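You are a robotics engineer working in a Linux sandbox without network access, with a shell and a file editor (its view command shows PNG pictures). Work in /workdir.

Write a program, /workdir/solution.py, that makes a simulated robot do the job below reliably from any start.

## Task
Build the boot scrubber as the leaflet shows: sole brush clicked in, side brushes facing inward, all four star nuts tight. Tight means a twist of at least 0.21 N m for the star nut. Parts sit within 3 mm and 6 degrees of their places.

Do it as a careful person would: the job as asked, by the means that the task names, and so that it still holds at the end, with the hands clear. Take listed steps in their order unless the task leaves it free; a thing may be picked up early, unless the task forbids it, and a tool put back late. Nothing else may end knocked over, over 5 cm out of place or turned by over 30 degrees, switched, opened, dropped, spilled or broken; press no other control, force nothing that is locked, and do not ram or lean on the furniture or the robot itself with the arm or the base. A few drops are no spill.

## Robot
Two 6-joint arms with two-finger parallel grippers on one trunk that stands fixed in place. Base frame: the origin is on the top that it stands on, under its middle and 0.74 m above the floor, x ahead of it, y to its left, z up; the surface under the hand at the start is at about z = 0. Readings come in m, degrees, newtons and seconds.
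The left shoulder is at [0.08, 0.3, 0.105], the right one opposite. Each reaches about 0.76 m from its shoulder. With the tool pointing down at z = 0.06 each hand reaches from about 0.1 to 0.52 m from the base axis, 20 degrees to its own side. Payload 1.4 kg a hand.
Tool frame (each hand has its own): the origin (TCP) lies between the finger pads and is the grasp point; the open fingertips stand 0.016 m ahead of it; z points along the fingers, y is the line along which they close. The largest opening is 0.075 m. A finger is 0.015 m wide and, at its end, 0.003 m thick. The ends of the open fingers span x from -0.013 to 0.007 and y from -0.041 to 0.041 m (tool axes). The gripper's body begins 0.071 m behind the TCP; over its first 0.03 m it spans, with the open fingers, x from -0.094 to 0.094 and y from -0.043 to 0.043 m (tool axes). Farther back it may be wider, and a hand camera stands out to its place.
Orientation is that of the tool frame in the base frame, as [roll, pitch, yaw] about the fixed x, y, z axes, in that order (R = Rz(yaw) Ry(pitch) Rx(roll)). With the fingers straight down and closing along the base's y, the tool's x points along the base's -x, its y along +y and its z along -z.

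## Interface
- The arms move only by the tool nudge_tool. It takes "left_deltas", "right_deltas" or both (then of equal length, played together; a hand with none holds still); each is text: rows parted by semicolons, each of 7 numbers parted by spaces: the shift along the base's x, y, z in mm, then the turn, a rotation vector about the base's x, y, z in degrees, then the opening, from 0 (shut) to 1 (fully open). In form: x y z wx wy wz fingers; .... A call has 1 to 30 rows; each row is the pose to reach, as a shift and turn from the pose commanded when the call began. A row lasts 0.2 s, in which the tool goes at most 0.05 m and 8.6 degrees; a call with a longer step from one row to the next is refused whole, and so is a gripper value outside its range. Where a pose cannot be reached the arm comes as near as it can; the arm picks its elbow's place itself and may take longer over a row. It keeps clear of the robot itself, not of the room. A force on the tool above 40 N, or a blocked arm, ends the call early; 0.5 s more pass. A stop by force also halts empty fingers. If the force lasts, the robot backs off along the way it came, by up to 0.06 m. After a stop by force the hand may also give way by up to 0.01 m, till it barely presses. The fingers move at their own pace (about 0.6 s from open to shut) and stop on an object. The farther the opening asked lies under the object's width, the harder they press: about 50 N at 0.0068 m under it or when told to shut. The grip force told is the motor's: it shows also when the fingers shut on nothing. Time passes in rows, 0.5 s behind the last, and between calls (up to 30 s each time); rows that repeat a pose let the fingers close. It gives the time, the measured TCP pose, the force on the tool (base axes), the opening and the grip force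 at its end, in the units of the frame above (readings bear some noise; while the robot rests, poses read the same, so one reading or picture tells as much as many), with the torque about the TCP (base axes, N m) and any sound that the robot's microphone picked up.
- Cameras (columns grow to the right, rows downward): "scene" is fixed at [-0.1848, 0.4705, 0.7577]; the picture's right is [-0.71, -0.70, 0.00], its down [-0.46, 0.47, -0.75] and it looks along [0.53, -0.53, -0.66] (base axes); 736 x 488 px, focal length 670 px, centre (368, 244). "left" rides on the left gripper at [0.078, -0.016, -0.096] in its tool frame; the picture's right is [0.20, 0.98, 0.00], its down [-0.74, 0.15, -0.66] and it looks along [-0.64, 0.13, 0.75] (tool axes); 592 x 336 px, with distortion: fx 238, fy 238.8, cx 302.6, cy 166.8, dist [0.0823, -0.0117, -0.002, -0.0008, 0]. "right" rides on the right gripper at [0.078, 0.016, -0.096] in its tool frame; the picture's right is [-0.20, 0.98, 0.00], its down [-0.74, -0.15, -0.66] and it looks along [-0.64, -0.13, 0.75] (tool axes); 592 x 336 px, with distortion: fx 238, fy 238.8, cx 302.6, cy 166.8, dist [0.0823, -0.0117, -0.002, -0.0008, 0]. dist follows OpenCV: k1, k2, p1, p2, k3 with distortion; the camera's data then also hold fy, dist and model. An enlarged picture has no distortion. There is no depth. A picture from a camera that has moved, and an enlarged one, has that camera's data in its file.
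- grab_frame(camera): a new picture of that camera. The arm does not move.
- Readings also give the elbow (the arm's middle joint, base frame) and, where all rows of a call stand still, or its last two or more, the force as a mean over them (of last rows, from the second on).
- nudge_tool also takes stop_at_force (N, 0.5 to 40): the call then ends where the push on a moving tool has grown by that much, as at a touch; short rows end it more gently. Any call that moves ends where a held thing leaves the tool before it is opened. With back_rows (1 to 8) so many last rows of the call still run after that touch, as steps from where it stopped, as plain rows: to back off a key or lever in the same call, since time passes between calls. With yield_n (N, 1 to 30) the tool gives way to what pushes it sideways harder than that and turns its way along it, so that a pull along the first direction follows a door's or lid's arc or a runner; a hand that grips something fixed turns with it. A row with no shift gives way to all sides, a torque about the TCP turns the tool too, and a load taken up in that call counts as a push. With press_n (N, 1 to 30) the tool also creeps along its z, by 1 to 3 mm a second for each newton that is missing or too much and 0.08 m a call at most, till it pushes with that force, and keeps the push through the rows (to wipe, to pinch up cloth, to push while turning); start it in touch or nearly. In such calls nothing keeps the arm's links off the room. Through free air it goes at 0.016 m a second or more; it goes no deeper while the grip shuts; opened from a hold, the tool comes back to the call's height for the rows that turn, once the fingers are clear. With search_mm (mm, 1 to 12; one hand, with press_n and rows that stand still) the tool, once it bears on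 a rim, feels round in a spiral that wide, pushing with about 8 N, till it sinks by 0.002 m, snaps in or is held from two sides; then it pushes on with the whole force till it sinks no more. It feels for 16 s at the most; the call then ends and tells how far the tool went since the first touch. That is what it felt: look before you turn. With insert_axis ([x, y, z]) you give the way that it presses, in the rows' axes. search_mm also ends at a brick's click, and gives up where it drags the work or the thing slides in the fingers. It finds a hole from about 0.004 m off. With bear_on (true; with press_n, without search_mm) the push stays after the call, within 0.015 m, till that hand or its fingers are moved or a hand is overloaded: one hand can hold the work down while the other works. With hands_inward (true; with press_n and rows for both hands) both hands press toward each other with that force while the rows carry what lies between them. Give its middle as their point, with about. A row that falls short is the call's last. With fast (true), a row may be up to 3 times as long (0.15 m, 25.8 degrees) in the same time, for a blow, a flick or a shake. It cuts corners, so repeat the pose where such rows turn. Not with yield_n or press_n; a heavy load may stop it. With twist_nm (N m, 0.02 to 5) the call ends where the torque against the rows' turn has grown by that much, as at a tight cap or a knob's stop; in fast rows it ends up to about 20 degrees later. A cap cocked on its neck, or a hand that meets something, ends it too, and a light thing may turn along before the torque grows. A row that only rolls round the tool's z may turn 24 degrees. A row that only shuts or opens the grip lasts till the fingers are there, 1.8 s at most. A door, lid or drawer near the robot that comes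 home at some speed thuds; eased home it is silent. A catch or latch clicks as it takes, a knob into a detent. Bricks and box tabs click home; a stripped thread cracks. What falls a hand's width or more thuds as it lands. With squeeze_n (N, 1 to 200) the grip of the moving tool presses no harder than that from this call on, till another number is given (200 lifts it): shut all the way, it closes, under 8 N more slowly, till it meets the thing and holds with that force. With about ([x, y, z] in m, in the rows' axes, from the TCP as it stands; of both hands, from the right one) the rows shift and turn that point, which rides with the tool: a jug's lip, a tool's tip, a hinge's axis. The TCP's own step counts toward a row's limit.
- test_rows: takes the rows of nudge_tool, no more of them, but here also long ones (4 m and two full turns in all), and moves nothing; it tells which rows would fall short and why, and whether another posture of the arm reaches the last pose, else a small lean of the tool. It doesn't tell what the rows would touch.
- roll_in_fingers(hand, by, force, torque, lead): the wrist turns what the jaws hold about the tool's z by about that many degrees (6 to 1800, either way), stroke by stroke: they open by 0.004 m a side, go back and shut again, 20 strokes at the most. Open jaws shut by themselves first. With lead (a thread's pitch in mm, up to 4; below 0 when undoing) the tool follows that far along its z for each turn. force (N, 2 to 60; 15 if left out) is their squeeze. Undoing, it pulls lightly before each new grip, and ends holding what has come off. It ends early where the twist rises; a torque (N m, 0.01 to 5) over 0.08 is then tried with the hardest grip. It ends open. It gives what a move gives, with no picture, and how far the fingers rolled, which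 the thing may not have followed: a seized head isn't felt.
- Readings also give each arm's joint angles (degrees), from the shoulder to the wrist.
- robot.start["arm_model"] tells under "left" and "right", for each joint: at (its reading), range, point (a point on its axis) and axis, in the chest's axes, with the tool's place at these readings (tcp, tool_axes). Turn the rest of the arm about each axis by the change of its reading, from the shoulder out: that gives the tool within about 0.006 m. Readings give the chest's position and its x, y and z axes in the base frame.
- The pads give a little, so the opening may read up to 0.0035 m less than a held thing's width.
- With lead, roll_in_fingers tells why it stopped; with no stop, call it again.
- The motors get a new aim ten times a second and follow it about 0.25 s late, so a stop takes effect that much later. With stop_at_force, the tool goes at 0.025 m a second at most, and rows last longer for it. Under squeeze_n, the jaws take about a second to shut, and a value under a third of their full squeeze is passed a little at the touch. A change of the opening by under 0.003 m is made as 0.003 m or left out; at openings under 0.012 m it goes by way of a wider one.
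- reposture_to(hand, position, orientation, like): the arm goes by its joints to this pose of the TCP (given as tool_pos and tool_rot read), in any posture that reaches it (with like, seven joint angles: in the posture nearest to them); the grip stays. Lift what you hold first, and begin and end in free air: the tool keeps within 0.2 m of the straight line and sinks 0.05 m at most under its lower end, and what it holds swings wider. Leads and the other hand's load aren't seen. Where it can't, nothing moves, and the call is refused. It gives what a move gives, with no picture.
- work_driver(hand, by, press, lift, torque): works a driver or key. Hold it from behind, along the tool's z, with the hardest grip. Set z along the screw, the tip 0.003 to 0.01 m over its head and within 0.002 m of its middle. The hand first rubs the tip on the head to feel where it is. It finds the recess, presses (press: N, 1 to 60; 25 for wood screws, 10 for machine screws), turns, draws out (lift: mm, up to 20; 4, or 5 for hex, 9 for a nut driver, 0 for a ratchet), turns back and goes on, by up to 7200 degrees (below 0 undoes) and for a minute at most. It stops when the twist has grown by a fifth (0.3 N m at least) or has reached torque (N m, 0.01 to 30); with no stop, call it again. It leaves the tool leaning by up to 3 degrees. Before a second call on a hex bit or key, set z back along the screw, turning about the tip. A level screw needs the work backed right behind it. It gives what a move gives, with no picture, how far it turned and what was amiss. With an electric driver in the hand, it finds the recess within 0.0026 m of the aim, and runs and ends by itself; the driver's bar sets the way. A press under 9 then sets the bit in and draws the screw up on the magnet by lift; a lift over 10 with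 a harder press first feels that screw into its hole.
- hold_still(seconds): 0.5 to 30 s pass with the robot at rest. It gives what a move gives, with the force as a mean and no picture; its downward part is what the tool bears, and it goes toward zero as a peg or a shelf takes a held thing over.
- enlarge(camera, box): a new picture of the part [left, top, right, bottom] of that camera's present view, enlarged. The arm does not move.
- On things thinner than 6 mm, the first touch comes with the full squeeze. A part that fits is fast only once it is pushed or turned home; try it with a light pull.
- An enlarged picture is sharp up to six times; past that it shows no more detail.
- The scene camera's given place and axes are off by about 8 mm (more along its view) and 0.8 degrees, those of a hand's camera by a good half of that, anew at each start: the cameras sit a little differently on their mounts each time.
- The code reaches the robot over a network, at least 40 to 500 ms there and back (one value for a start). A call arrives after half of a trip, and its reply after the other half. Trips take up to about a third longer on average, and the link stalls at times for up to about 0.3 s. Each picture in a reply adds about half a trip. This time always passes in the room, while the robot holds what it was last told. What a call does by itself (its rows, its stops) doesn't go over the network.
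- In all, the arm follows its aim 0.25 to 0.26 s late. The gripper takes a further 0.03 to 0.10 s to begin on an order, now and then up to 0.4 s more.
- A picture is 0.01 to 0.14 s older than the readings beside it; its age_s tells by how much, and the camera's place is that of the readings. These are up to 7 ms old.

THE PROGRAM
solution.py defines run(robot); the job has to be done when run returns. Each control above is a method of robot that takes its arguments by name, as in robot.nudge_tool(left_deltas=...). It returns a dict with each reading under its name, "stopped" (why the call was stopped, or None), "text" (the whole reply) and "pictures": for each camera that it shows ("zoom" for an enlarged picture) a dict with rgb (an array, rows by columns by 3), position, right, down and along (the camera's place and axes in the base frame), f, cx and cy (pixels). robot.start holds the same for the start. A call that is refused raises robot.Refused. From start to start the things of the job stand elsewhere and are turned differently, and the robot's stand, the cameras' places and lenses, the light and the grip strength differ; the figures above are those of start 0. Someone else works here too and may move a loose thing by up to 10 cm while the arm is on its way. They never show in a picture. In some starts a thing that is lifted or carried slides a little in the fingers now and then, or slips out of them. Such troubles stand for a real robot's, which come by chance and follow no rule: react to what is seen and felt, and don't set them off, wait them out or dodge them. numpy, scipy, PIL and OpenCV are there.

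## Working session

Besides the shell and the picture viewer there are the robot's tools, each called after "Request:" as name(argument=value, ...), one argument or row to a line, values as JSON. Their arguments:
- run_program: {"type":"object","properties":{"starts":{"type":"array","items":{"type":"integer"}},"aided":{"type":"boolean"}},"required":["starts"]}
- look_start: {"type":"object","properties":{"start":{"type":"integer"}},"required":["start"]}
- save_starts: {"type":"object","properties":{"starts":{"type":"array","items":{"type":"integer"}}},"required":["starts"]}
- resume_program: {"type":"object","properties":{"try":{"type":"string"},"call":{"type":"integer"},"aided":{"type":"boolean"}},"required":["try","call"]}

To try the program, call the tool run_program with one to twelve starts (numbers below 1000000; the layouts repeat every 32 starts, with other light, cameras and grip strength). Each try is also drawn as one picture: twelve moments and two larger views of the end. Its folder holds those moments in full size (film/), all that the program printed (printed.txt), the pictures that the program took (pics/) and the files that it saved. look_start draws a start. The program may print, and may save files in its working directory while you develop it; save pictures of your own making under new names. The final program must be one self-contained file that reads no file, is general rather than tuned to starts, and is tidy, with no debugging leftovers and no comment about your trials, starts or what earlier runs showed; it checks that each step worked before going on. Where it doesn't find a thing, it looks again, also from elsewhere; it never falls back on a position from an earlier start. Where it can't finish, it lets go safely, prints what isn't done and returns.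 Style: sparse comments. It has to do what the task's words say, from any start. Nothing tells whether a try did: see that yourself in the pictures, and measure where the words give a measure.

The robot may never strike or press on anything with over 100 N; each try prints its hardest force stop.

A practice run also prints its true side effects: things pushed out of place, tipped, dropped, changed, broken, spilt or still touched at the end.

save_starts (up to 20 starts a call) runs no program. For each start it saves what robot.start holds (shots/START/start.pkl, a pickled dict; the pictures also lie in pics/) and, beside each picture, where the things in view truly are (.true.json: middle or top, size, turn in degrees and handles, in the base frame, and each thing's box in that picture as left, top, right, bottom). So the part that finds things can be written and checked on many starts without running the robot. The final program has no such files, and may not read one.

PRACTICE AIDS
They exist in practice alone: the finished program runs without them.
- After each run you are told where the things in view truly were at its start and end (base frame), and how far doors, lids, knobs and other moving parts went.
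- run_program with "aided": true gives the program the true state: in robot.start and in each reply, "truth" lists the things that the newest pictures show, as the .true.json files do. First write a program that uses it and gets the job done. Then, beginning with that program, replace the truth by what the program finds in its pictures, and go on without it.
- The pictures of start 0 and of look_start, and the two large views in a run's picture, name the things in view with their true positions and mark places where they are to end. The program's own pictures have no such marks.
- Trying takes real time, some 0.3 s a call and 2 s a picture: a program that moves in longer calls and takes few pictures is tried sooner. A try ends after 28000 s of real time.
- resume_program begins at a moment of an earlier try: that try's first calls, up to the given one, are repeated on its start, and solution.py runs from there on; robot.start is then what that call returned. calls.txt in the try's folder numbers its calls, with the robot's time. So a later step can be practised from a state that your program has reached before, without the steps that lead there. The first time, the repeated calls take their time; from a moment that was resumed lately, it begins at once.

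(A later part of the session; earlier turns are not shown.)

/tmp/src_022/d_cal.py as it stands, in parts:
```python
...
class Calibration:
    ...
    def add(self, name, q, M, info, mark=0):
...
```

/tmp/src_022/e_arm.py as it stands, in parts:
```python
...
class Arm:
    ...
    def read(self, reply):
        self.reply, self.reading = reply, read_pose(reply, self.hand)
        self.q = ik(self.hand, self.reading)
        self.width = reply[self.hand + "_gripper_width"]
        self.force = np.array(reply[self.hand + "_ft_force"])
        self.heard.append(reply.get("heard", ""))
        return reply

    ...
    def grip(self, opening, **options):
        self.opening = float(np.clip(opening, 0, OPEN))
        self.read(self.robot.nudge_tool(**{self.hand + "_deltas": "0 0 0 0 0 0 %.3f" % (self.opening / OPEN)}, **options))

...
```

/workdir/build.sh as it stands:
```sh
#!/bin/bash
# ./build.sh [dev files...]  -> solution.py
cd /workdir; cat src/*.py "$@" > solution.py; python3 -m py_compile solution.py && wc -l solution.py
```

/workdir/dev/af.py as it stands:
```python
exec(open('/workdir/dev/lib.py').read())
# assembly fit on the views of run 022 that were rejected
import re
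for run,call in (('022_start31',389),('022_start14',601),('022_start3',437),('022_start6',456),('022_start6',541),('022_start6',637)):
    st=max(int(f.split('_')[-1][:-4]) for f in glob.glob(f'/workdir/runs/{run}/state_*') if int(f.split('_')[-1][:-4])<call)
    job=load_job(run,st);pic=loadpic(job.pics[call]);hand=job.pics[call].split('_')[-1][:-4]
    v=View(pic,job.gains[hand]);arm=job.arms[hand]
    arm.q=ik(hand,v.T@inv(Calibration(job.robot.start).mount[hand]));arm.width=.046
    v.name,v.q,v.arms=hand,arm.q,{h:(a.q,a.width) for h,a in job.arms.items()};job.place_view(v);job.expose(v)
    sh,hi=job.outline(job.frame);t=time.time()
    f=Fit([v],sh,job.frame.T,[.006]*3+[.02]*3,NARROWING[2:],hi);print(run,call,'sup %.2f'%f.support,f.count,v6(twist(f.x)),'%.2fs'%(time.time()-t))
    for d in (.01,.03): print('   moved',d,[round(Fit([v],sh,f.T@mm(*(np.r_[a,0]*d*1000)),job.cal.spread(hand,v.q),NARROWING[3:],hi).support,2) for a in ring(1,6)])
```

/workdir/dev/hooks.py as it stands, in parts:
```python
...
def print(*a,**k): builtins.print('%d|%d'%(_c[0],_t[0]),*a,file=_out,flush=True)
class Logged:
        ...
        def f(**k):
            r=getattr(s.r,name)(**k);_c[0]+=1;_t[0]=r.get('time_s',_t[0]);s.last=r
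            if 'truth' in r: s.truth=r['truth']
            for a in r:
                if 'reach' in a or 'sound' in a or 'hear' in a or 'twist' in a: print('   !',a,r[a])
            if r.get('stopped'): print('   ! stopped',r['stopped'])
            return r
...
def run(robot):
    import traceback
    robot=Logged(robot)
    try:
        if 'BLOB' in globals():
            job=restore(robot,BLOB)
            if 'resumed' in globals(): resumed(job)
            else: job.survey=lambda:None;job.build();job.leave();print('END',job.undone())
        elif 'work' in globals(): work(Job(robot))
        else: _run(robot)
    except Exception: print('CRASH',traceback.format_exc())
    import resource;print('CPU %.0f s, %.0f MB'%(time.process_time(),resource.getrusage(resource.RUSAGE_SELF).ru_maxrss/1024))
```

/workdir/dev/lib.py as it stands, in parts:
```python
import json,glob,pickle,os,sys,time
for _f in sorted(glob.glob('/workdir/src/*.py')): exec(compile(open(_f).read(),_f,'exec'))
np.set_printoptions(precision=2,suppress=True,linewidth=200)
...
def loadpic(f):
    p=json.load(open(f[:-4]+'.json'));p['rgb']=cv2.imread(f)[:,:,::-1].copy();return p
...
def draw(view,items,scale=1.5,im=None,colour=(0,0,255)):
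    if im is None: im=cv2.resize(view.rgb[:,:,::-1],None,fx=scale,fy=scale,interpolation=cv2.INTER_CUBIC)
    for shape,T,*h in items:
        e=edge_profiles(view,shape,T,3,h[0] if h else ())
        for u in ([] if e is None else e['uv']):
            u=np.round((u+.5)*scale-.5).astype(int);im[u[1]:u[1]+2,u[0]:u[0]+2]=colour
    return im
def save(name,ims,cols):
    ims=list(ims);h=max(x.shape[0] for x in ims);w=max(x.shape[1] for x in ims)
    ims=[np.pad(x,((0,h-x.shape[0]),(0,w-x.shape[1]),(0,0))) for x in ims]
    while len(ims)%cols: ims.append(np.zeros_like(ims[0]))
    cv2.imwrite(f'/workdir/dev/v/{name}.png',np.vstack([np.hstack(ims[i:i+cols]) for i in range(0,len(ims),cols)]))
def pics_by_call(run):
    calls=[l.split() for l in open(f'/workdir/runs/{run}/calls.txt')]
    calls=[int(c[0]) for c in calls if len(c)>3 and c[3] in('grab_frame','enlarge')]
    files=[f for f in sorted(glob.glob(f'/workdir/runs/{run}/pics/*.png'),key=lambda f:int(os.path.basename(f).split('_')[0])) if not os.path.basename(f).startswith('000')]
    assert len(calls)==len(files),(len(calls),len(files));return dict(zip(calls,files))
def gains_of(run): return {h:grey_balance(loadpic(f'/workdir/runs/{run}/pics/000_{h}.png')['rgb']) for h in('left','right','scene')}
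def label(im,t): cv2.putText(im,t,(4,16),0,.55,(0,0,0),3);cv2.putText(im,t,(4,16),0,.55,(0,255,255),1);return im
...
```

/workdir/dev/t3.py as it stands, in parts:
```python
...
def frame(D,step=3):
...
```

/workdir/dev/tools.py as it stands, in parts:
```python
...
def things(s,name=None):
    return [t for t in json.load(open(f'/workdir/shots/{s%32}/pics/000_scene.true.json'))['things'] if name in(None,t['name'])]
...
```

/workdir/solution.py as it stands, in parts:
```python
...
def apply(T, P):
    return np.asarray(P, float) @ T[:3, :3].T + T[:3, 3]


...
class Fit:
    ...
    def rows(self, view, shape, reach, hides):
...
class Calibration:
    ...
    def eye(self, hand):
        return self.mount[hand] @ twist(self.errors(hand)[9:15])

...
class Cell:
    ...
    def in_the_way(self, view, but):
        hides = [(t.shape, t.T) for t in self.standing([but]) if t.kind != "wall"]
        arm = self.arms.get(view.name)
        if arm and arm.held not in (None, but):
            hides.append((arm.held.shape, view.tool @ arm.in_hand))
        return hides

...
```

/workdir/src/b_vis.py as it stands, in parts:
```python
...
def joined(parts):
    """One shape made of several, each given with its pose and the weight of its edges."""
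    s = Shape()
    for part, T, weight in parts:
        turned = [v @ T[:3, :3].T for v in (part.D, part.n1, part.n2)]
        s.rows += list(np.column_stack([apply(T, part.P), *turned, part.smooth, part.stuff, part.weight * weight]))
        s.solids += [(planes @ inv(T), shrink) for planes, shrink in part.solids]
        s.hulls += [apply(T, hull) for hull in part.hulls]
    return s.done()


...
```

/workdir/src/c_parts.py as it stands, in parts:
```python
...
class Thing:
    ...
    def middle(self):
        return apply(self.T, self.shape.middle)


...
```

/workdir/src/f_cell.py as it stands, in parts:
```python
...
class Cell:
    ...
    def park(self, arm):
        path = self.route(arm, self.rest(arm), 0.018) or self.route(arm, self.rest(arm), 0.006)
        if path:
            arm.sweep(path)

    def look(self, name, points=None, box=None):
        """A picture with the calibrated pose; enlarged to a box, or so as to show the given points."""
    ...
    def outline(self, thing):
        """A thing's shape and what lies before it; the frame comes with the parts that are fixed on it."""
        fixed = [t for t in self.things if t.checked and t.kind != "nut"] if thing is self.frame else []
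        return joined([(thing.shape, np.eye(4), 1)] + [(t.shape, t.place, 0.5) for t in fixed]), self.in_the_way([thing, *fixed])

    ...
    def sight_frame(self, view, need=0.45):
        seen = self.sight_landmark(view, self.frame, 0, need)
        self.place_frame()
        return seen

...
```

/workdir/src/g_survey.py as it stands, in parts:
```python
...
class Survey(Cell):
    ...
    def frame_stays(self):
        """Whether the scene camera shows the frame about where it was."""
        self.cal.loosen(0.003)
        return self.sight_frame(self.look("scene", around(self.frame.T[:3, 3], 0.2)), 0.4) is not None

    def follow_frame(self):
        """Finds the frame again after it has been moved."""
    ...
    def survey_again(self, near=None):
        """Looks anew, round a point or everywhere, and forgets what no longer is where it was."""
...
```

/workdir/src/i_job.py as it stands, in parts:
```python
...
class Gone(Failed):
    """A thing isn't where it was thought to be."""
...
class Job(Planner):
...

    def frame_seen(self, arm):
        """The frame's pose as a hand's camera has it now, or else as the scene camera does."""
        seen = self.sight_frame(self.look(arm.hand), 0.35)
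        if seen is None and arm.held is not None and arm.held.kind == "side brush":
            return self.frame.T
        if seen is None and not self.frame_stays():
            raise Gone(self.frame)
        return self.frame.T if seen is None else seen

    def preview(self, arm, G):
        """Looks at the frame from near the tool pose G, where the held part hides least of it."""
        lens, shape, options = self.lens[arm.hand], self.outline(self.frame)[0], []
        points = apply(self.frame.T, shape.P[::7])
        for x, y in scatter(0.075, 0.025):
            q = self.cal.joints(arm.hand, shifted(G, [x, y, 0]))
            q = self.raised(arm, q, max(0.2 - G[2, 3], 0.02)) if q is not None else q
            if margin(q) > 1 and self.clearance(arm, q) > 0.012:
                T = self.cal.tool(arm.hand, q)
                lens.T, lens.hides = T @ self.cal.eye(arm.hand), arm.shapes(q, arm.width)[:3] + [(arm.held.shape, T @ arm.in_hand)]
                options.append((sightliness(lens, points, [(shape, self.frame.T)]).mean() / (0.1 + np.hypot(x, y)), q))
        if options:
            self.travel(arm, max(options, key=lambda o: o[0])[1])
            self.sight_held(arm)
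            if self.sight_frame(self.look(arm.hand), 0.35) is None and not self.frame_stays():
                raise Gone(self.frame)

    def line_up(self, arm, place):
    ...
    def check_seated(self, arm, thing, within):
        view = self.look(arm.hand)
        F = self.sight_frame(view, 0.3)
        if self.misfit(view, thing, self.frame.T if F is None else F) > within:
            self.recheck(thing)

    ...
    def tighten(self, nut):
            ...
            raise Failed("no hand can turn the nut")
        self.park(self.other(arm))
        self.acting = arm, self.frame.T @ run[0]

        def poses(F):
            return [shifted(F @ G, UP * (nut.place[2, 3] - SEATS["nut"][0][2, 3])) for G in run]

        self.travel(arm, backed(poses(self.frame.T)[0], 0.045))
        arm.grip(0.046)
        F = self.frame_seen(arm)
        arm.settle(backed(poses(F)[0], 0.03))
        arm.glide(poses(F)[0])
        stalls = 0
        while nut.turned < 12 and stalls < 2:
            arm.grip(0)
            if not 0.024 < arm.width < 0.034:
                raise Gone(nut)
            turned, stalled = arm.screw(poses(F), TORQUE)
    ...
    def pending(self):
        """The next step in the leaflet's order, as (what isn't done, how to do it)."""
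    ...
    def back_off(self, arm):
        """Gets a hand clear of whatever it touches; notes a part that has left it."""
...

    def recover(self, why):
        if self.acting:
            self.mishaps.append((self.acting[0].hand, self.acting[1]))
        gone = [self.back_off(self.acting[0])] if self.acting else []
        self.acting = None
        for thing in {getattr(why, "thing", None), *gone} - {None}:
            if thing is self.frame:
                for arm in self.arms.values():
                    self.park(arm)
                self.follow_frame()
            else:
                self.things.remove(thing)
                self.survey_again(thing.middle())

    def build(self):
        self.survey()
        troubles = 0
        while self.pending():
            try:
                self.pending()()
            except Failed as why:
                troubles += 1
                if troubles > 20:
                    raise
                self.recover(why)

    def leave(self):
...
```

```bash
cd /workdir && cat > dev/ed.py <<'EOF'
def sub(f,a,b,n=1):
    s=open(f).read();assert s.count(a)>=1,(f,a);open(f,'w').write(s.replace(a,b) if n==0 else s.replace(a,b,n))
def cut(f,a,b,new):
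    s=open(f).read();i=s.index(a);j=s.index(b,i+1) if b else len(s);open(f,'w').write(s[:i]+new+s[j:])
K,V,P,C,A,CELL,S,H,J=['/workdir/src/'+n+'.py' for n in 'a_kin b_vis c_parts d_cal e_arm f_cell g_survey h_plan i_job'.split()]
HOOKS='/workdir/dev/hooks.py'
EOF
python3 - <<'EOF'
exec(open('/workdir/dev/ed.py').read())
cut(J,'    def frame_seen','    def preview','''    def frame_seen(self, arm, doubt=False):
        """The frame's pose as a hand's camera has it now; where that shows too little, as it was known."""
        seen = self.sight_frame(self.look(arm.hand), 0.42)
        if seen is None and doubt and not self.frame_stays():
            raise Gone(self.frame)
        return self.frame.T if seen is None else seen

''')
sub(J,'''            if self.sight_frame(self.look(arm.hand), 0.35) is None and not self.frame_stays():
                raise Gone(self.frame)
''','''            self.frame_seen(arm, doubt=True)
''')
sub(J,'''        arm.grip(0.046)
        F = self.frame_seen(arm)''','''        arm.grip(0.046)
        F = self.frame_seen(arm, doubt=True)''')
sub(J,'''F = self.sight_frame(view, 0.3)''','''F = self.sight_frame(view, 0.42)''')
cut(J,'    def recover','    def build','''    def recover(self, why):
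        """Takes stock after a step that went wrong."""
        gone = {getattr(why, "thing", None)}
        if self.acting:
            (arm, G), self.acting = self.acting, None
            self.mishaps.append((arm.hand, G))
            gone.add(self.back_off(arm))
        if self.frame in gone or not self.frame_stays():
            for arm in self.arms.values():
                self.park(arm)
            self.follow_frame()
        for thing in gone - {None, self.frame}:
            self.things.remove(thing)
            self.survey_again(thing.middle())

''')
sub(J,'''        troubles = 0
        while self.pending():
            try:
                self.pending()()
            except Failed as why:
                troubles += 1
                if troubles > 20:
                    raise
                self.recover(why)
''','''        trouble, troubles = None, 0
        while trouble or self.pending():
            try:
                self.recover(trouble) if trouble else self.pending()()
                trouble = None
            except Failed as why:
                trouble, troubles = why, troubles + 1
                if troubles > 24:
                    raise
''')
sub('/workdir/dev/af.py',"    for d in","    ims.append(draw(v,[(sh,f.T,hi)]))\n    for d in")
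sub('/workdir/dev/af.py',"import re","ims=[]")
open('/workdir/dev/af.py','a').write("save('a',[ims[0],ims[5]],2)\n")
EOF
python3 dev/af.py >/dev/null; sed -n 1,12p dev/ds.py
```

```text
exec(open('/workdir/dev/lib.py').read())
for run in RUNS21:
    job=cached(run);tt=true_things(job);job.things=[Thing(*t) for t in pickle.load(open(f'/tmp/big_{run}.pkl','rb'))];t0=time.time()
    sm=[t for t in tt if t.kind in SMALL]
    def tag(T,kind):
        m=apply(T,SHAPES[kind].middle);d=[np.linalg.norm(t.centre[:2]-m[:2]) for t in sm];k=int(np.argmin(d))
        return ('%s%d/%d'%(sm[k].kind[0],sm[k].tilt,d[k]*1000) if d[k]<.016 else 'X')+'@%.0f'%(np.arccos(T[2,2].clip(-1,1))/DEG)
    s=''
    for kind in('nut','sleeve'):
        more=job.find_small(kind)
        s+=' | '+' '.join(tag(t.T,kind) for t in job.things if t.kind==kind)+''.join(' ?%s:%.0f'%(tag(T,kind),v*100) for v,T in more)
    print(run[9:],'%.0fs'%(time.time()-t0),s)
```

View /workdir/dev/v/a.png

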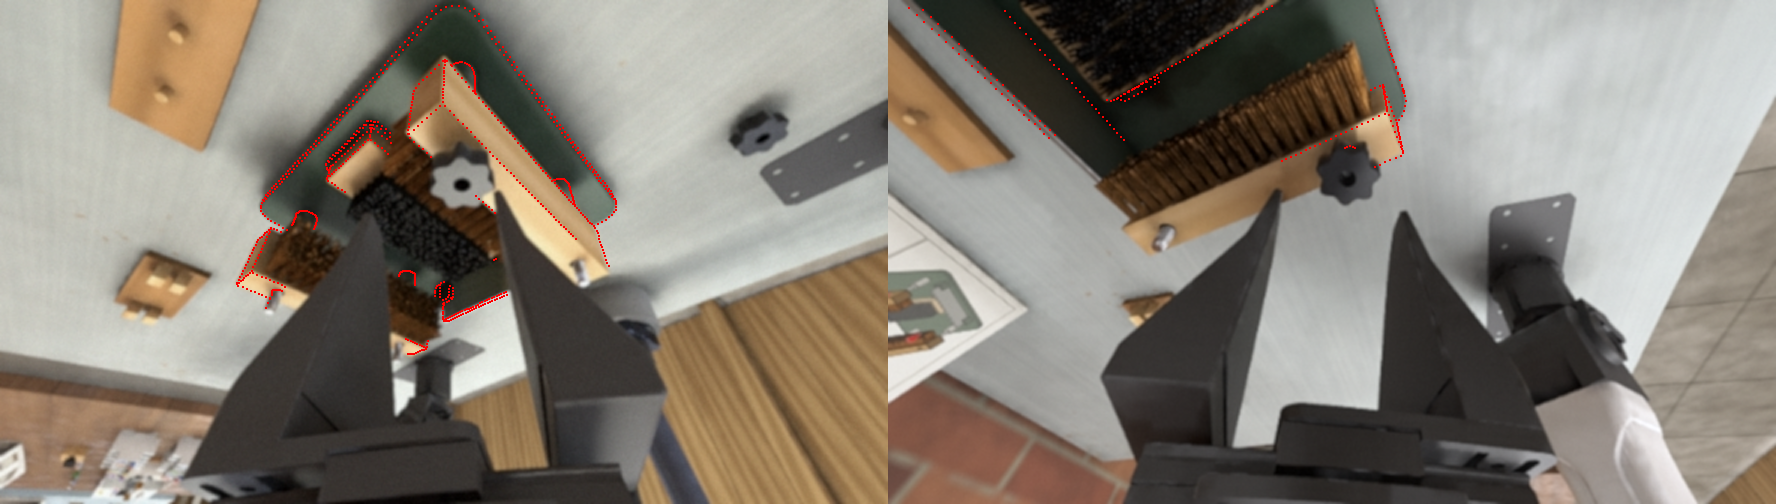

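```bash
cd /workdir && python3 - <<'EOF'
exec(open('/workdir/dev/ed.py').read())
sub(V,'''        s.rows += list(np.column_stack([apply(T, part.P), *turned, part.smooth, part.stuff, part.weight * weight]))
''','''        rows = np.column_stack([apply(T, part.P), *turned, part.smooth, part.stuff, part.weight * weight])
        s.rows += list(rows[rows[:, -1] > 0])
''')
sub(CELL,'''        return joined([(thing.shape, np.eye(4), 1)] + [(t.shape, t.place, 0.5) for t in fixed]), self.in_the_way([thing, *fixed])''',
'''        parts = [(thing.shape, np.eye(4), 1)] + [(t.shape, t.place, 0.5 * (t.kind != "sleeve")) for t in fixed]
        return joined(parts), self.in_the_way([thing, *fixed])''')
EOF
python3 dev/af.py | grep -v moved; ./build.sh dev/hooks.py; free -m; python3 -m pyflakes solution.py 2>/dev/null | head; cat > dev/sum.sh <<'EOF'
#!/bin/bash
# dev/sum.sh NNN [pattern]
for r in /workdir/runs/$1_*; do echo "== $(basename $r)"; grep -E "${2:-TROUBLE|DETOUR|REJECTED|CRASH|Stopped|Not done|built|END|CPU|heard (thud|pop)|left the tool|Error}" $r/out.txt | cut -c1-${3:-150}; done
EOF
chmod +x dev/sum.sh
```

```text
022_start31 389 sup 0.45 730 [ 1.22 -4.1  -1.15  0.07 -0.51  0.67] 0.11s
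022_start14 601 sup 0.00 0 [0. 0. 0. 0. 0. 0.] 0.01s
022_start3 437 sup 0.63 429 [ 0.3  -0.84  0.3  -0.29  0.58 -0.09] 0.07s
022_start6 456 sup 0.61 562 [1.1  2.68 1.43 0.6  0.59 0.74] 0.09s
022_start6 541 sup 0.67 668 [ 1.4   1.36  0.75 -0.11 -0.28  0.15] 0.09s
022_start6 637 sup 0.55 267 [-0.17  0.31 -0.65  0.04 -0.18  0.12] 0.08s
2286 solution.py
               total        used        free      shared  buff/cache   available
Mem:            3984         372        3457          13         383        3612
Swap:              0           0           0
```

Request:
run_program(
  starts=[32,39,40,54,44,51,55,1],
)

```text
start 32: the program ran to its end; ended at 3381 s after 1716 calls; force stops 0; side effects: none; picture: runs/023_start32/film.png
truly, at the start (base frame, m): scrubber frame middle [0.278, -0.063, 0.058], turned 108.0 degrees; side brush middle [0.288, 0.276, 0.022], turned -77.0 degrees; side brush middle [0.229, -0.37, 0.022], turned -177.0 degrees; scraper bar middle [0.45, 0.281, 0.031], turned -78.0 degrees; spacer sleeve middle [0.528, 0.278, 0.019], turned 0.0 degrees; spacer sleeve middle [0.452, 0.12, 0.019], turned -143.0 degrees; spacer sleeve middle [0.306, -0.331, 0.019], turned -34.0 degrees; spacer sleeve middle [0.603, -0.33, 0.019], turned 88.0 degrees; sole brush middle [0.263, 0.161, 0.023], turned -82.0 degrees; star nut middle [0.544, -0.175, 0.009], turned 171.0 degrees; star nut middle [0.634, -0.378, 0.009], turned 60.0 degrees; star nut middle [0.322, -0.262, 0.009], turned 54.0 degrees; star nut middle [0.472, -0.411, 0.012], turned 101.0 degrees; slotted stand middle [0.45, 0.281, 0.013], turned -78.0 degrees; long peg board middle [0.5, -0.19, 0.01], turned -90.0 degrees; leaflet middle [0.684, -0.067, 0.133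], turned -91.0 degrees
truly, at the end (base frame, m): scrubber frame middle [0.278, -0.063, 0.058], turned 108.0 degrees; side brush middle [0.238, 0.011, 0.076], turned -72.0 degrees; side brush middle [0.29, -0.146, 0.076], turned 108.0 degrees; scraper bar middle [0.367, -0.033, 0.039], turned -72.0 degrees; spacer sleeve middle [0.294, 0.043, 0.035], turned -53.0 degrees; sole brush middle [0.264, -0.068, 0.039], turned -72.0 degrees; star nut middle [0.176, 0.004, 0.107], turned -143.0 degrees; star nut middle [0.294, 0.043, 0.107], turned 93.0 degrees; star nut middle [0.353, -0.14, 0.107], turned 37.0 degrees; star nut middle [0.472, -0.411, 0.012], turned 101.0 degrees; slotted stand middle [0.449, 0.281, 0.013], turned -78.0 degrees

start 39: the program ran to its end; ended at 2875 s after 1615 calls; force stops 0; side effects: none; picture: runs/023_start39/film.png
truly, at the start (base frame, m): scrubber frame middle [0.227, -0.038, 0.058], turned 82.0 degrees; side brush middle [0.225, 0.384, 0.022], turned -154.0 degrees; side brush middle [0.378, -0.375, 0.022], turned 19.0 degrees; scraper bar middle [0.428, 0.325, 0.031], turned -92.0 degrees; spacer sleeve middle [0.407, -0.088, 0.019], turned -20.0 degrees; spacer sleeve middle [0.418, 0.076, 0.019], turned 75.0 degrees; spacer sleeve middle [0.556, -0.185, 0.019], turned -107.0 degrees; spacer sleeve middle [0.392, 0.192, 0.019], turned 104.0 degrees; sole brush middle [0.222, 0.204, 0.023], turned -84.0 degrees; star nut middle [0.538, 0.116, 0.009], turned -48.0 degrees; star nut middle [0.455, -0.127, 0.014], turned -87.0 degrees; star nut middle [0.669, -0.252, 0.009], turned -15.0 degrees; star nut middle [0.523, -0.282, 0.018], turned 25.0 degrees; slotted stand middle [0.428, 0.325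, 0.013], turned -92.0 degrees; long peg board middle [0.5, -0.14, 0.01], turned -90.0 degrees; leaflet middle [0.684, 0.0, 0.133], turned -90.0 degrees
truly, at the end (base frame, m): scrubber frame middle [0.227, -0.038, 0.058], turned 82.0 degrees; side brush middle [0.225, 0.384, 0.022], turned -154.0 degrees; side brush middle [0.378, -0.375, 0.022], turned 19.0 degrees; scraper bar middle [0.428, 0.325, 0.031], turned -92.0 degrees; spacer sleeve middle [0.407, -0.088, 0.019], turned -20.0 degrees; spacer sleeve middle [0.418, 0.076, 0.019], turned 75.0 degrees; spacer sleeve middle [0.556, -0.185, 0.019], turned -107.0 degrees; spacer sleeve middle [0.392, 0.192, 0.019], turned 104.0 degrees; sole brush middle [0.222, 0.204, 0.023], turned -84.0 degrees; star nut middle [0.538, 0.116, 0.009], turned -48.0 degrees; star nut middle [0.455, -0.127, 0.014], turned -87.0 degrees; star nut middle [0.669, -0.252, 0.009], turned -15.0 degrees; star nut middle [0.523, -0.282, 0.018], turned 25.0 degrees; slotted stand middle [0.428, 0.325, 0.013], turned -92.0 degrees

start 40: the program ran to its end; ended at 774 s after 376 calls; force stops 0; side effects: none; picture: runs/023_start40/film.png
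truly, at the start (base frame, m): scrubber frame middle [0.297, -0.065, 0.058], turned 13.0 degrees; side brush middle [0.154, 0.179, 0.022], turned 113.0 degrees; side brush middle [0.251, -0.361, 0.022], turned 96.0 degrees; scraper bar middle [0.467, 0.192, 0.031], turned -95.0 degrees; spacer sleeve middle [0.503, 0.05, 0.019], turned 28.0 degrees; spacer sleeve middle [0.562, -0.348, 0.019], turned -122.0 degrees; spacer sleeve middle [0.372, -0.324, 0.019], turned 141.0 degrees; spacer sleeve middle [0.39, -0.256, 0.019], turned -54.0 degrees; sole brush middle [0.3, 0.354, 0.023], turned 45.0 degrees; star nut middle [0.685, -0.387, 0.009], turned 76.0 degrees; star nut middle [0.552, -0.005, 0.009], turned -47.0 degrees; star nut middle [0.387, -0.402, 0.009], turned -18.0 degrees; star nut middle [0.388, -0.473, 0.009], turned -87.0 degrees; long peg board middle [0.5, -0.24, 0.01], turned -90.0 degrees; slotted stand middle [0.467, 0.192, 0.013], turned -95.0 degrees; leaflet middle [0.693, -0.112, 0.133], turned -90.0 degrees
truly, at the end (base frame, m): scrubber frame middle [0.297, -0.065, 0.058], turned 13.0 degrees; side brush middle [0.155, 0.177, 0.022], turned 113.0 degrees; side brush middle [0.214, -0.068, 0.076], turned 13.0 degrees; scraper bar middle [0.318, -0.156, 0.039], turned -167.0 degrees; spacer sleeve middle [0.214, -0.132, 0.035], turned 1.0 degrees; spacer sleeve middle [0.186, -0.012, 0.035], turned -43.0 degrees; spacer sleeve middle [0.401, -0.091, 0.035], turned -145.0 degrees; spacer sleeve middle [0.374, 0.031, 0.035], turned -49.0 degrees; sole brush middle [0.294, -0.051, 0.039], turned 13.0 degrees; star nut middle [0.685, -0.387, 0.009], turned 76.0 degrees; star nut middle [0.552, -0.005, 0.009], turned -47.0 degrees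; star nut middle [0.387, -0.402, 0.009], turned -18.0 degrees; star nut middle [0.388, -0.473, 0.009], turned -87.0 degrees; slotted stand middle [0.467, 0.192, 0.013], turned -95.0 degrees

start 54: the program ran to its end; ended at 2147 s after 846 calls; force stops 0; side effects: none; picture: runs/023_start54/film.png
truly, at the start (base frame, m): scrubber frame middle [0.348, 0.152, 0.058], turned -141.0 degrees; side brush middle [0.484, 0.455, 0.022], turned 52.0 degrees; side brush middle [0.149, 0.0, 0.022], turned -135.0 degrees; scraper bar middle [0.675, 0.324, 0.031], turned -111.0 degrees; spacer sleeve middle [0.586, 0.086, 0.019], turned 28.0 degrees; spacer sleeve middle [0.368, -0.269, 0.019], turned 72.0 degrees; spacer sleeve middle [0.198, -0.13, 0.019], turned 128.0 degrees; sole brush middle [0.429, 0.357, 0.023], turned -147.0 degrees; star nut middle [0.316, -0.058, 0.009], turned 122.0 degrees; star nut middle [0.079, -0.096, 0.009], turned -62.0 degrees; star nut middle [0.183, -0.202, 0.009], turned 31.0 degrees; star nut middle [0.319, -0.301, 0.009], turned 122.0 degrees; long peg board middle [0.396, -0.099, 0.01], turned -135.0 degrees; leaflet middle [0.633, -0.137, 0.133], turned -134.0 degrees; slotted stand middle [0.675, 0.324, 0.013], turned -111.0 degrees
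truly, at the end (base frame, m): scrubber frame middle [0.348, 0.152, 0.058], turned -141.0 degrees; side brush middle [0.292, 0.088, 0.076], turned 39.0 degrees; side brush middle [0.421, 0.192, 0.076], turned -141.0 degrees; scraper bar middle [0.289, 0.224, 0.039], turned -141.0 degrees; spacer sleeve middle [0.321, 0.032, 0.035], turned 90.0 degrees; spacer sleeve middle [0.471, 0.151, 0.035], turned -20.0 degrees; spacer sleeve middle [0.243, 0.129, 0.035], turned 170.0 degrees; sole brush middle [0.357, 0.14, 0.039], turned -141.0 degrees; star nut middle [0.393, 0.249, 0.107], turned 122.0 degrees; star nut middle [0.243, 0.129, 0.107], turned -24.0 degrees; star nut middle [0.47, 0.152, 0.107], turned 79.0 degrees; star nut middle [0.321, 0.032, 0.107], turned 151.0 degrees

start 44: the program ran to its end; ended at 1938 s after 773 calls; force stops 0; side effects: none; picture: runs/023_start44/film.png
truly, at the start (base frame, m): scrubber frame middle [0.275, -0.104, 0.058], turned 95.0 degrees; side brush middle [0.271, 0.267, 0.022], turned -86.0 degrees; side brush middle [0.177, -0.351, 0.022], turned -159.0 degrees; scraper bar middle [0.421, 0.148, 0.031], turned -69.0 degrees; spacer sleeve middle [0.267, -0.297, 0.019], turned 4.0 degrees; spacer sleeve middle [0.522, 0.034, 0.019], turned 26.0 degrees; spacer sleeve middle [0.46, -0.084, 0.028], turned -35.0 degrees; spacer sleeve middle [0.542, -0.188, 0.019], turned 172.0 degrees; sole brush middle [0.156, 0.112, 0.023], turned -78.0 degrees; star nut middle [0.677, -0.462, 0.009], turned -175.0 degrees; star nut middle [0.412, -0.335, 0.009], turned 104.0 degrees; star nut middle [0.585, -0.418, 0.009], turned 103.0 degrees; star nut middle [0.329, -0.444, 0.009], turned 124.0 degrees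; slotted stand middle [0.421, 0.148, 0.013], turned -69.0 degrees; long peg board middle [0.476, -0.224, 0.01], turned -90.0 degrees
truly, at the end (base frame, m): scrubber frame middle [0.275, -0.104, 0.058], turned 95.0 degrees; side brush middle [0.253, -0.023, 0.076], turned -85.0 degrees; side brush middle [0.268, -0.188, 0.076], turned 95.0 degrees; scraper bar middle [0.368, -0.096, 0.039], turned -85.0 degrees; spacer sleeve middle [0.19, -0.016, 0.035], turned 3.0 degrees; spacer sleeve middle [0.314, -0.004, 0.035], turned -153.0 degrees; sole brush middle [0.261, -0.105, 0.039], turned -85.0 degrees; star nut middle [0.314, -0.004, 0.107], turned -153.0 degrees; star nut middle [0.331, -0.195, 0.107], turned 104.0 degrees; star nut middle [0.191, -0.016, 0.107], turned 153.0 degrees; star nut middle [0.208, -0.207, 0.107], turned -178.0 degrees

start 51: the program ran to its end; ended at 1908 s after 728 calls; force stops 0; side effects: none; picture: runs/023_start51/film.png
truly, at the start (base frame, m): scrubber frame middle [0.198, 0.015, 0.058], turned 180.0 degrees; side brush middle [0.213, 0.36, 0.022], turned 15.0 degrees; side brush middle [0.169, -0.261, 0.022], turned 170.0 degrees; scraper bar middle [0.517, 0.308, 0.031], turned -68.0 degrees; spacer sleeve middle [0.446, -0.229, 0.008], turned -93.0 degrees; spacer sleeve middle [0.552, -0.115, 0.019], turned 114.0 degrees; spacer sleeve middle [0.411, -0.264, 0.019], turned -72.0 degrees; spacer sleeve middle [0.435, -0.186, 0.019], turned 86.0 degrees; sole brush middle [0.375, 0.19, 0.023], turned -91.0 degrees; star nut middle [0.482, -0.074, 0.018], turned -114.0 degrees; star nut middle [0.285, -0.205, 0.009], turned 62.0 degrees; star nut middle [0.564, -0.245, 0.009],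 turned -90.0 degrees; star nut middle [0.375, -0.342, 0.009], turned 105.0 degrees; slotted stand middle [0.517, 0.308, 0.013], turned -68.0 degrees; long peg board middle [0.5, -0.14, 0.01], turned -90.0 degrees; leaflet middle [0.693, 0.024, 0.133], turned -87.0 degrees
truly, at the end (base frame, m): scrubber frame middle [0.198, 0.015, 0.058], turned 180.0 degrees; side brush middle [0.115, 0.002, 0.076], turned 0.0 degrees; side brush middle [0.281, 0.001, 0.076], turned 180.0 degrees; scraper bar middle [0.198, 0.108, 0.039], turned -1.0 degrees; spacer sleeve middle [0.293, -0.062, 0.035], turned 125.0 degrees; spacer sleeve middle [0.101, -0.061, 0.035], turned 173.0 degrees; spacer sleeve middle [0.294, 0.062, 0.035], turned -12.0 degrees; spacer sleeve middle [0.102, 0.064, 0.035], turned 146.0 degrees; sole brush middle [0.198, 0.0, 0.039], turned 180.0 degrees; star nut middle [0.102, 0.063, 0.107], turned -101.0 degrees; star nut middle [0.101, -0.061, 0.107], turned 86.0 degrees; star nut middle [0.294, 0.062, 0.107], turned -74.0 degrees; star nut middle [0.293, -0.062, 0.107], turned 138.0 degrees

start 55: the program ran to its end; ended at 3709 s after 1793 calls; force stops 0; side effects: none; picture: runs/023_start55/film.png
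truly, at the start (base frame, m): scrubber frame middle [0.231, 0.099, 0.058], turned -163.0 degrees; side brush middle [0.179, 0.51, 0.022], turned -39.0 degrees; side brush middle [0.131, -0.106, 0.022], turned 95.0 degrees; scraper bar middle [0.453, 0.363, 0.031], turned -76.0 degrees; spacer sleeve middle [0.552, 0.196, 0.019], turned -107.0 degrees; spacer sleeve middle [0.467, 0.221, 0.019], turned -29.0 degrees; spacer sleeve middle [0.342, -0.093, 0.019], turned 106.0 degrees; spacer sleeve middle [0.429, 0.178, 0.019], turned 31.0 degrees; sole brush middle [0.3, 0.298, 0.023], turned 83.0 degrees; star nut middle [0.443, -0.27, 0.009], turned -176.0 degrees; star nut middle [0.54, -0.065, 0.01], turned 55.0 degrees; star nut middle [0.29, -0.287, 0.009], turned -109.0 degrees; star nut middle [0.378, -0.174, 0.009], turned 63.0 degrees; slotted stand middle [0.453, 0.363, 0.013], turned -76.0 degrees; long peg board middle [0.5, -0.04, 0.01], turned -90.0 degrees; leaflet middle [0.691, 0.087, 0.133], turned -87.0 degrees
truly, at the end (base frame, m): scrubber frame middle [0.231, 0.099, 0.058], turned -163.0 degrees; side brush middle [0.315, 0.109, 0.076], turned -163.0 degrees; side brush middle [0.156, 0.062, 0.076], turned 17.0 degrees; scraper bar middle [0.203, 0.189, 0.039], turned 17.0 degrees; spacer sleeve middle [0.346, 0.054, 0.035], turned -175.0 degrees; spacer sleeve middle [0.125, 0.117, 0.035], turned 122.0 degrees; spacer sleeve middle [0.163, -0.002, 0.035], turned 6.0 degrees; sole brush middle [0.236, 0.085, 0.039], turned 17.0 degrees; star nut middle [0.126, 0.116, 0.107], turned -101.0 degrees; star nut middle [0.54, -0.065, 0.01], turned 55.0 degrees; star nut middle [0.162, -0.002, 0.107], turned -103.0 degrees; star nut middle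 [0.346, 0.054, 0.107], turned 32.0 degrees; slotted stand middle [0.451, 0.363, 0.013], turned -76.0 degrees

start 1: the program ran to its end; ended at 1877 s after 773 calls; force stops 0; side effects: none; picture: runs/023_start1/film.png
truly, at the start (base frame, m): scrubber frame middle [0.306, -0.008, 0.058], turned -179.0 degrees; side brush middle [0.32, 0.395, 0.022], turned 160.0 degrees; side brush middle [0.23, -0.283, 0.022], turned 62.0 degrees; scraper bar middle [0.495, 0.293, 0.031], turned -84.0 degrees; spacer sleeve middle [0.332, -0.168, 0.019], turned 93.0 degrees; spacer sleeve middle [0.509, -0.26, 0.028], turned -171.0 degrees; spacer sleeve middle [0.432, 0.167, 0.019], turned -88.0 degrees; spacer sleeve middle [0.13, -0.078, 0.019], turned -117.0 degrees; sole brush middle [0.226, 0.192, 0.023], turned -87.0 degrees; star nut middle [0.479, 0.149, 0.009], turned -30.0 degrees; star nut middle [0.414, -0.356, 0.009], turned -177.0 degrees; star nut middle [0.614, -0.264, 0.009], turned 161.0 degrees; star nut middle [0.554, -0.208, 0.009], turned -2.0 degrees; slotted stand middle [0.495, 0.293, 0.013], turned -84.0 degrees; long peg board middle [0.5, -0.14, 0.01], turned -90.0 degrees; leaflet middle [0.684, 0.0, 0.133], turned -90.0 degrees
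truly, at the end (base frame, m): scrubber frame middle [0.306, -0.008, 0.058], turned -179.0 degrees; side brush middle [0.223, -0.023, 0.076], turned 1.0 degrees; side brush middle [0.389, -0.021, 0.076], turned -179.0 degrees; scraper bar middle [0.305, 0.086, 0.039], turned 1.0 degrees; spacer sleeve middle [0.402, 0.041, 0.035], turned -75.0 degrees; sole brush middle [0.306, -0.022, 0.039], turned -179.0 degrees; star nut middle [0.209, 0.038, 0.107], turned -94.0 degrees; star nut middle [0.211, -0.086, 0.107], turned -144.0 degrees; star nut middle [0.401, 0.041, 0.107], turned 136.0 degrees; star nut middle [0.403, -0.083, 0.107], turned -36.0 degrees
```

```bash
cd /workdir; dev/sum.sh 023 "TROUBLE|CRASH|Stopped|Not done|built|END|CPU|heard (thud|pop)|left the tool|Error" | awk '{k=$0; sub(/^[0-9]+\|[0-9]+ /,"",k); if(k==p){n++} else {if(n)print "   (+"n" same)"; n=0; print}; p=k}'
```

```text
== 023_start1
97|187 TROUBLE the sole brush has slid in the fingers
351|754 TROUBLE the side brush doesn't go in
773|1877 The boot scrubber is built.
773|1877 CPU 103 s, 310 MB
== 023_start32
548|1220 TROUBLE the right arm didn't get there
   (+1 same)
672|1519 TROUBLE no nut was to be found
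   (+6 same)
961|2033 TROUBLE the nut isn't where it was
1043|2169 TROUBLE no nut was to be found
   (+13 same)
1715|3374 Stopped: no nut was to be found
1716|3380 Not done: 1 nut not in place; 1 nut not tight
1716|3380 CPU 430 s, 307 MB
== 023_start39
165|296 TROUBLE no sole brush was to be found
   (+23 same)
1613|2861 Stopped: no sole brush was to be found
1615|2875 Not done: 1 sole brush not in place; 1 scraper bar not in place; 4 sleeve not in place; 2 side brush not in place; 4 nut not in place; the s
1615|2875 CPU 547 s, 320 MB
== 023_start40
266|613 TROUBLE right hand out of reach, approached as far as the arm can
   (+5 same)
321|715 TROUBLE no free way for the right arm
   (+17 same)
375|771 Stopped: no free way for the right arm
376|773 CRASH Traceback (most recent call last):
376|773 CPU 91 s, 311 MB
== 023_start44
126|257 TROUBLE the left arm didn't get there
   (+2 same)
258|563 TROUBLE the sleeve doesn't go in
773|1938 The boot scrubber is built.
773|1938 CPU 108 s, 313 MB
== 023_start51
335|793 TROUBLE the side brush doesn't go in
728|1908 The boot scrubber is built.
728|1908 CPU 139 s, 309 MB
== 023_start54
258|610 TROUBLE the side brush isn't where it was
   (+1 same)
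387|888 TROUBLE no side brush was to be found
   (+1 same)
846|2147 The boot scrubber is built.
846|2147 CPU 125 s, 313 MB
== 023_start55
101|208 TROUBLE the sole brush isn't where it was
194|383 TROUBLE the sole brush doesn't click in
475|955 TROUBLE no side brush was to be found
   (+14 same)
1397|2900 TROUBLE the right arm didn't get there
   (+1 same)
1559|3260 TROUBLE no nut was to be found
   (+4 same)
1791|3695 Stopped: no nut was to be found
1793|3709 Not done: 1 nut not in place; 1 nut not tight
1793|3709 CPU 390 s, 314 MB
```

```bash
cd /workdir; grep -E "ADOPT" runs/023_start39/out.txt | head -14 | cut -c1-200; echo; grep -E "ADOPT|TROUBLE" runs/023_start55/out.txt | head -34 | cut -c1-200; echo;  grep -E "ADOPT|TROUBLE" runs/023_start32/out.txt | head -24 | cut -c1-200; echo;  grep -E "ADOPT|TROUBLE" runs/023_start54/out.txt | cut -c1-200
```

```text
46|57 ADOPT board 0.45 0.63(503,-140,@0) 0.51(504,-247,@0) 0.48(501,-42,@0)
80|116 ADOPT side brush 0.62 0.82(380,-376,@0) 0.77(222,382,@0) 0.46(244,341,@0) 0.45(394,-412,@0)
80|116 ADOPT sole brush 0.45 0.11(490,690,@0) 0.03(408,687,@0) 0.01(355,687,@0)
80|116 ADOPT stand 0.35 0.74(427,324,@0) 0.43(204,201,@0) 0.43(176,197,@0)
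80|116 ADOPT sole brush 0.45 0.11(491,690,@0) 0.03(405,689,@0) 0.01(355,687,@0)
80|116 ADOPT scraper bar 0.3 0.82(427,324,@0)
80|116 ADOPT nut 0.64 0.71(538,116,@0) 0.66(673,-252,@0) 0.63(530,-284,@0) 0.52(458,-128,@0) 0.36(272,202,@0) 0.27(671,-238,@0)
89|156 ADOPT nut 0.52 0.48(529,-283,@0)
98|172 ADOPT nut 0.52 0.40(457,-128,@91)
98|172 ADOPT sleeve 0.64 0.77(558,-185,@1) 0.71(392,190,@0) 0.71(408,-89,@1) 0.69(418,75,@1) 0.61(212,219,@1) 0.58(175,190,@1)
136|240 ADOPT sole brush 0.45 0.17(369,678,@0) 0.06(392,655,@0) 0.01(117,645,@0)
136|240 ADOPT nut 1.0 0.61(531,-285,@0) 0.47(457,-128,@0) 0.36(263,202,@0) 0.24(144,656,@0) 0.23(97,686,@0) 0.21(103,656,@0)
146|267 ADOPT nut 0.52 0.39(458,-129,@90)
155|280 ADOPT nut 0.52 0.48(529,-283,@0)

44|63 ADOPT board 0.45 0.61(505,-46,@0) 0.46(502,-149,@0) 0.45(505,54,@0)
79|134 ADOPT side brush 0.62 0.85(132,-107,@0) 0.52(168,-105,@0) 0.37(301,294,@0) 0.34(398,-750,@0)
79|134 ADOPT sole brush 0.45 0.61(303,295,@0) 0.40(280,298,@0) 0.37(327,292,@0)
79|134 ADOPT stand 0.35 0.70(460,359,@0) 0.34(175,488,@0) 0.29(230,-753,@0)
79|134 ADOPT side brush 0.62 0.34(398,-750,@0) 0.32(517,-745,@0) 0.26(245,-737,@0) 0.25(197,-735,@0)
79|134 ADOPT scraper bar 0.3 0.76(458,360,@0)
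79|134 ADOPT nut 0.64 0.71(380,-180,@0) 0.70(444,-275,@0) 0.62(543,-70,@0) 0.61(290,-291,@0) 0.32(408,754,@0) 0.31(379,755,@0)
88|182 ADOPT nut 0.52 0.44(544,-71,@3)
97|193 ADOPT nut 0.52 0.46(289,-292,@1)
97|193 ADOPT sleeve 0.64 0.71(470,216,@1) 0.71(555,191,@0) 0.70(343,-98,@1) 0.66(432,173,@1) 0.64(136,452,@0) 0.50(152,465,@1)
101|208 TROUBLE the sole brush isn't where it was
131|252 ADOPT side brush 0.62 0.45(176,531,@0) 0.38(160,494,@0) 0.34(607,-651,@0) 0.32(143,461,@0)
131|252 ADOPT sole brush 0.45 0.66(324,357,@0) 0.36(294,359,@0) 0.36(354,354,@0)
131|252 ADOPT nut 1.0 0.60(543,-70,@0) 0.32(240,-330,@0) 0.29(82,-149,@0) 0.25(441,-490,@0) 0.24(254,-341,@0) 0.19(189,469,@0)
140|276 ADOPT nut 0.52 0.40(545,-70,@2)
194|383 TROUBLE the sole brush doesn't click in
456|910 ADOPT side brush 0.62 0.35(464,-746,@0) 0.32(416,-745,@0) 0.30(272,-741,@0) 0.30(507,-746,@0)
456|910 ADOPT nut 1.0 0.74(290,-291,@0) 0.63(543,-69,@1) 0.34(68,621,@0) 0.24(188,468,@0) 0.23(377,753,@0) 0.22(342,748,@0)
465|932 ADOPT nut 0.52 0.53(291,-291,@0)
475|955 ADOPT nut 0.52 0.41(545,-72,@3)
475|955 TROUBLE no side brush was to be found
515|1028 ADOPT side brush 0.62 0.36(372,-738,@0) 0.31(213,-732,@0) 0.30(509,-738,@0) 0.29(331,-736,@0)
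515|1028 ADOPT nut 1.0 0.67(543,-70,@0) 0.36(82,584,@0) 0.35(69,622,@0) 0.31(378,752,@0) 0.28(408,753,@0) 0.28(189,471,@0)
524|1052 ADOPT nut 0.52 0.41(544,-71,@3)
524|1052 TROUBLE no side brush was to be found
561|1115 ADOPT side brush 0.62 0.56(185,509,@0) 0.26(481,-748,@0) 0.20(397,746,@0) 0.20(317,743,@0)
561|1115 ADOPT nut 1.0 0.61(544,-70,@0) 0.29(228,755,@0) 0.23(377,753,@0) 0.21(407,753,@0) 0.20(85,749,@1) 0.20(188,472,@0)
570|1138 ADOPT nut 0.52 0.40(545,-72,@3)
570|1138 TROUBLE no side brush was to be found
608|1211 ADOPT side brush 0.62 0.22(515,741,@0) 0.21(505,-727,@0) 0.19(459,-727,@0) 0.19(378,-727,@0)
608|1211 ADOPT nut 1.0 0.67(544,-70,@0) 0.35(69,622,@0) 0.33(82,584,@0) 0.31(347,754,@0) 0.31(185,469,@0) 0.24(198,482,@0)
618|1236 ADOPT nut 0.52 0.46(544,-71,@3)
618|1236 TROUBLE no side brush was to be found
656|1302 ADOPT side brush 0.62 0.39(169,518,@0) 0.27(198,-733,@0) 0.23(507,-736,@0) 0.21(544,-728,@0)

45|61 ADOPT board 0.45 0.53(499,-297,@0) 0.52(500,-192,@0) 0.31(226,-284,@0)
82|132 ADOPT side brush 0.62 0.89(294,279,@0) 0.87(226,-370,@0) 0.54(227,-407,@0) 0.54(223,-334,@0)
82|132 ADOPT sole brush 0.45 0.61(262,163,@0) 0.47(201,155,@0) 0.41(239,160,@0)
82|132 ADOPT stand 0.35 0.65(451,285,@0) 0.41(482,-733,@0) 0.36(500,-46,@0)
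82|132 ADOPT scraper bar 0.3 0.74(450,282,@0)
82|132 ADOPT nut 0.64 0.71(320,-263,@0) 0.71(542,-177,@0) 0.66(633,-380,@0) 0.51(469,-415,@0) 0.29(667,-708,@0) 0.25(293,623,@0)
91|170 ADOPT nut 0.52 0.39(468,-412,@43)
91|170 ADOPT sleeve 0.64 0.73(530,280,@1) 0.73(601,-333,@1) 0.70(303,-331,@1) 0.69(452,120,@1) 0.52(610,-349,@0) 0.36(167,-762,@1)
548|1220 TROUBLE the right arm didn't get there
553|1232 TROUBLE the right arm didn't get there
663|1499 ADOPT nut 1.0 0.47(470,-412,@0) 0.29(662,-703,@0) 0.25(286,-703,@0) 0.20(50,-73,@0) 0.20(479,-420,@0) 0.18(286,632,@0)
672|1519 ADOPT nut 0.52 0.46(468,-411,@41)
672|1519 TROUBLE no nut was to be found
709|1579 ADOPT nut 1.0 0.45(469,-415,@0) 0.29(288,-703,@0) 0.20(158,-744,@0) 0.16(299,-733,@0) 0.14(56,-88,@0) 0.14(56,-73,@0)
718|1594 ADOPT nut 0.52 0.48(469,-411,@41)
718|1594 TROUBLE no nut was to be found
753|1652 ADOPT nut 1.0 0.50(469,-414,@0) 0.37(667,-704,@0) 0.29(478,-411,@0) 0.22(50,-73,@0) 0.18(286,-701,@0) 0.18(299,-735,@0)
762|1670 ADOPT nut 0.52 0.51(469,-411,@42)
771|1688 ADOPT nut 0.52 0.10(660,-701,@44)
771|1688 TROUBLE no nut was to be found
806|1755 ADOPT nut 1.0 0.42(466,-411,@0) 0.34(665,-701,@0) 0.28(56,-88,@0) 0.25(288,-709,@0) 0.21(50,-73,@0) 0.19(480,-422,@0)
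815|1772 ADOPT nut 0.52 0.43(468,-411,@43)
815|1772 TROUBLE no nut was to be found
850|1831 ADOPT nut 1.0 0.46(469,-414,@0) 0.42(50,-73,@0) 0.35(661,-703,@0) 0.30(56,-87,@0) 0.29(52,-49,@0) 0.28(56,-105,@0)

45|71 ADOPT board 0.45 0.66(392,-105,@0) 0.54(463,-34,@0) 0.51(317,-178,@0)
80|151 ADOPT side brush 0.62 0.89(145,-2,@0) 0.53(123,20,@0) 0.48(175,-33,@0) 0.46(471,443,@0)
80|151 ADOPT sole brush 0.45 0.63(427,354,@0) 0.44(412,378,@0) 0.43(446,326,@0)
80|151 ADOPT stand 0.35 0.68(673,320,@0) 0.42(661,300,@1) 0.37(497,439,@0)
80|151 ADOPT side brush 0.62 0.81(464,431,@0) 0.43(444,474,@0) 0.39(494,407,@0) 0.23(166,-721,@0)
80|151 ADOPT scraper bar 0.3 0.75(670,320,@0)
80|151 ADOPT nut 0.64 0.73(315,-305,@0) 0.71(312,-62,@0) 0.69(75,-100,@0) 0.67(179,-205,@1) 0.28(180,-216,@0) 0.23(26,-519,@0)
80|151 ADOPT sleeve 0.64 0.81(362,-273,@1) 0.78(152,88,@0) 0.74(192,-133,@0) 0.73(581,81,@0) 0.52(432,509,@0) 0.42(222,170,@0)
258|610 TROUBLE the side brush isn't where it was
290|675 ADOPT side brush 0.62 0.84(201,27,@0) 0.50(175,52,@0) 0.47(231,-0,@0) 0.35(282,-158,@0)
298|702 TROUBLE the side brush isn't where it was
330|764 ADOPT side brush 0.62 0.58(493,459,@0) 0.43(461,478,@0) 0.39(522,431,@0) 0.35(325,-129,@0)
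387|888 ADOPT side brush 0.62 0.49(484,449,@1) 0.48(518,441,@0) 0.33(152,-689,@0) 0.32(457,467,@0)
387|888 TROUBLE no side brush was to be found
424|959 ADOPT side brush 0.62 0.66(492,459,@0) 0.35(512,417,@0) 0.27(117,749,@0) 0.18(31,-680,@0)
424|959 TROUBLE no side brush was to be found
```

View /workdir/runs/023_start39/pics/000_scene.png

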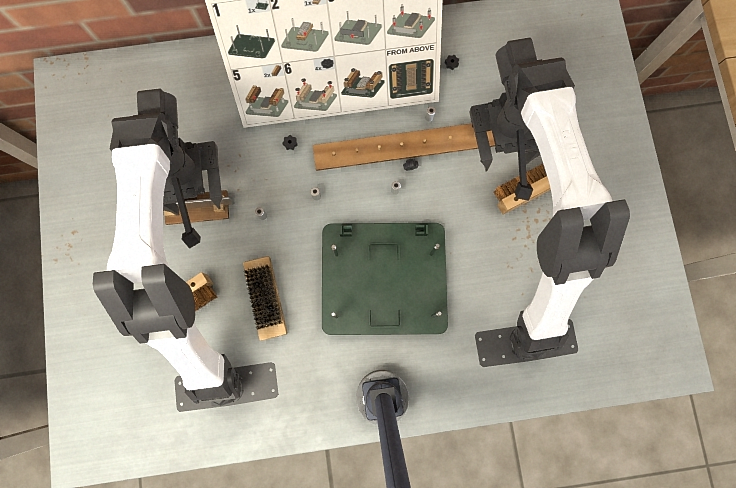

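```bash
cd /workdir && cat > dev/cl.py <<'EOF'
exec(open('/workdir/dev/lib.py').read())
ims=[]
for run,calls in (('023_start39',range(81,99)),('023_start55',range(80,98)),('023_start32',range(83,92))):
    P=pics_by_call(run);g=gains_of(run)
    for c in calls:
        if c in P and 'zoom' in P[c]:
            pic=loadpic(P[c]);im=pic['rgb'][:,:,::-1].copy();print(run,c,im.shape,round(pic['f']));ims.append(label(cv2.resize(im,(444,252)),run[9:]+' %d f%d'%(c,pic['f'])))
save('a',ims,4)
EOF
python3 dev/cl.py
```

```text
023_start39 83 (335, 592, 3) 1435
023_start39 86 (335, 592, 3) 1443
023_start39 89 (335, 592, 3) 1287
023_start39 92 (335, 592, 3) 1238
023_start39 95 (335, 592, 3) 1449
023_start39 98 (335, 592, 3) 1460
023_start55 82 (335, 592, 3) 1235
023_start55 85 (335, 592, 3) 1477
023_start55 88 (335, 592, 3) 1445
023_start55 91 (335, 592, 3) 1075
023_start55 94 (335, 592, 3) 1194
023_start55 97 (335, 592, 3) 919
023_start32 85 (335, 592, 3) 1380
023_start32 88 (335, 592, 3) 1437
023_start32 91 (335, 592, 3) 1431
```

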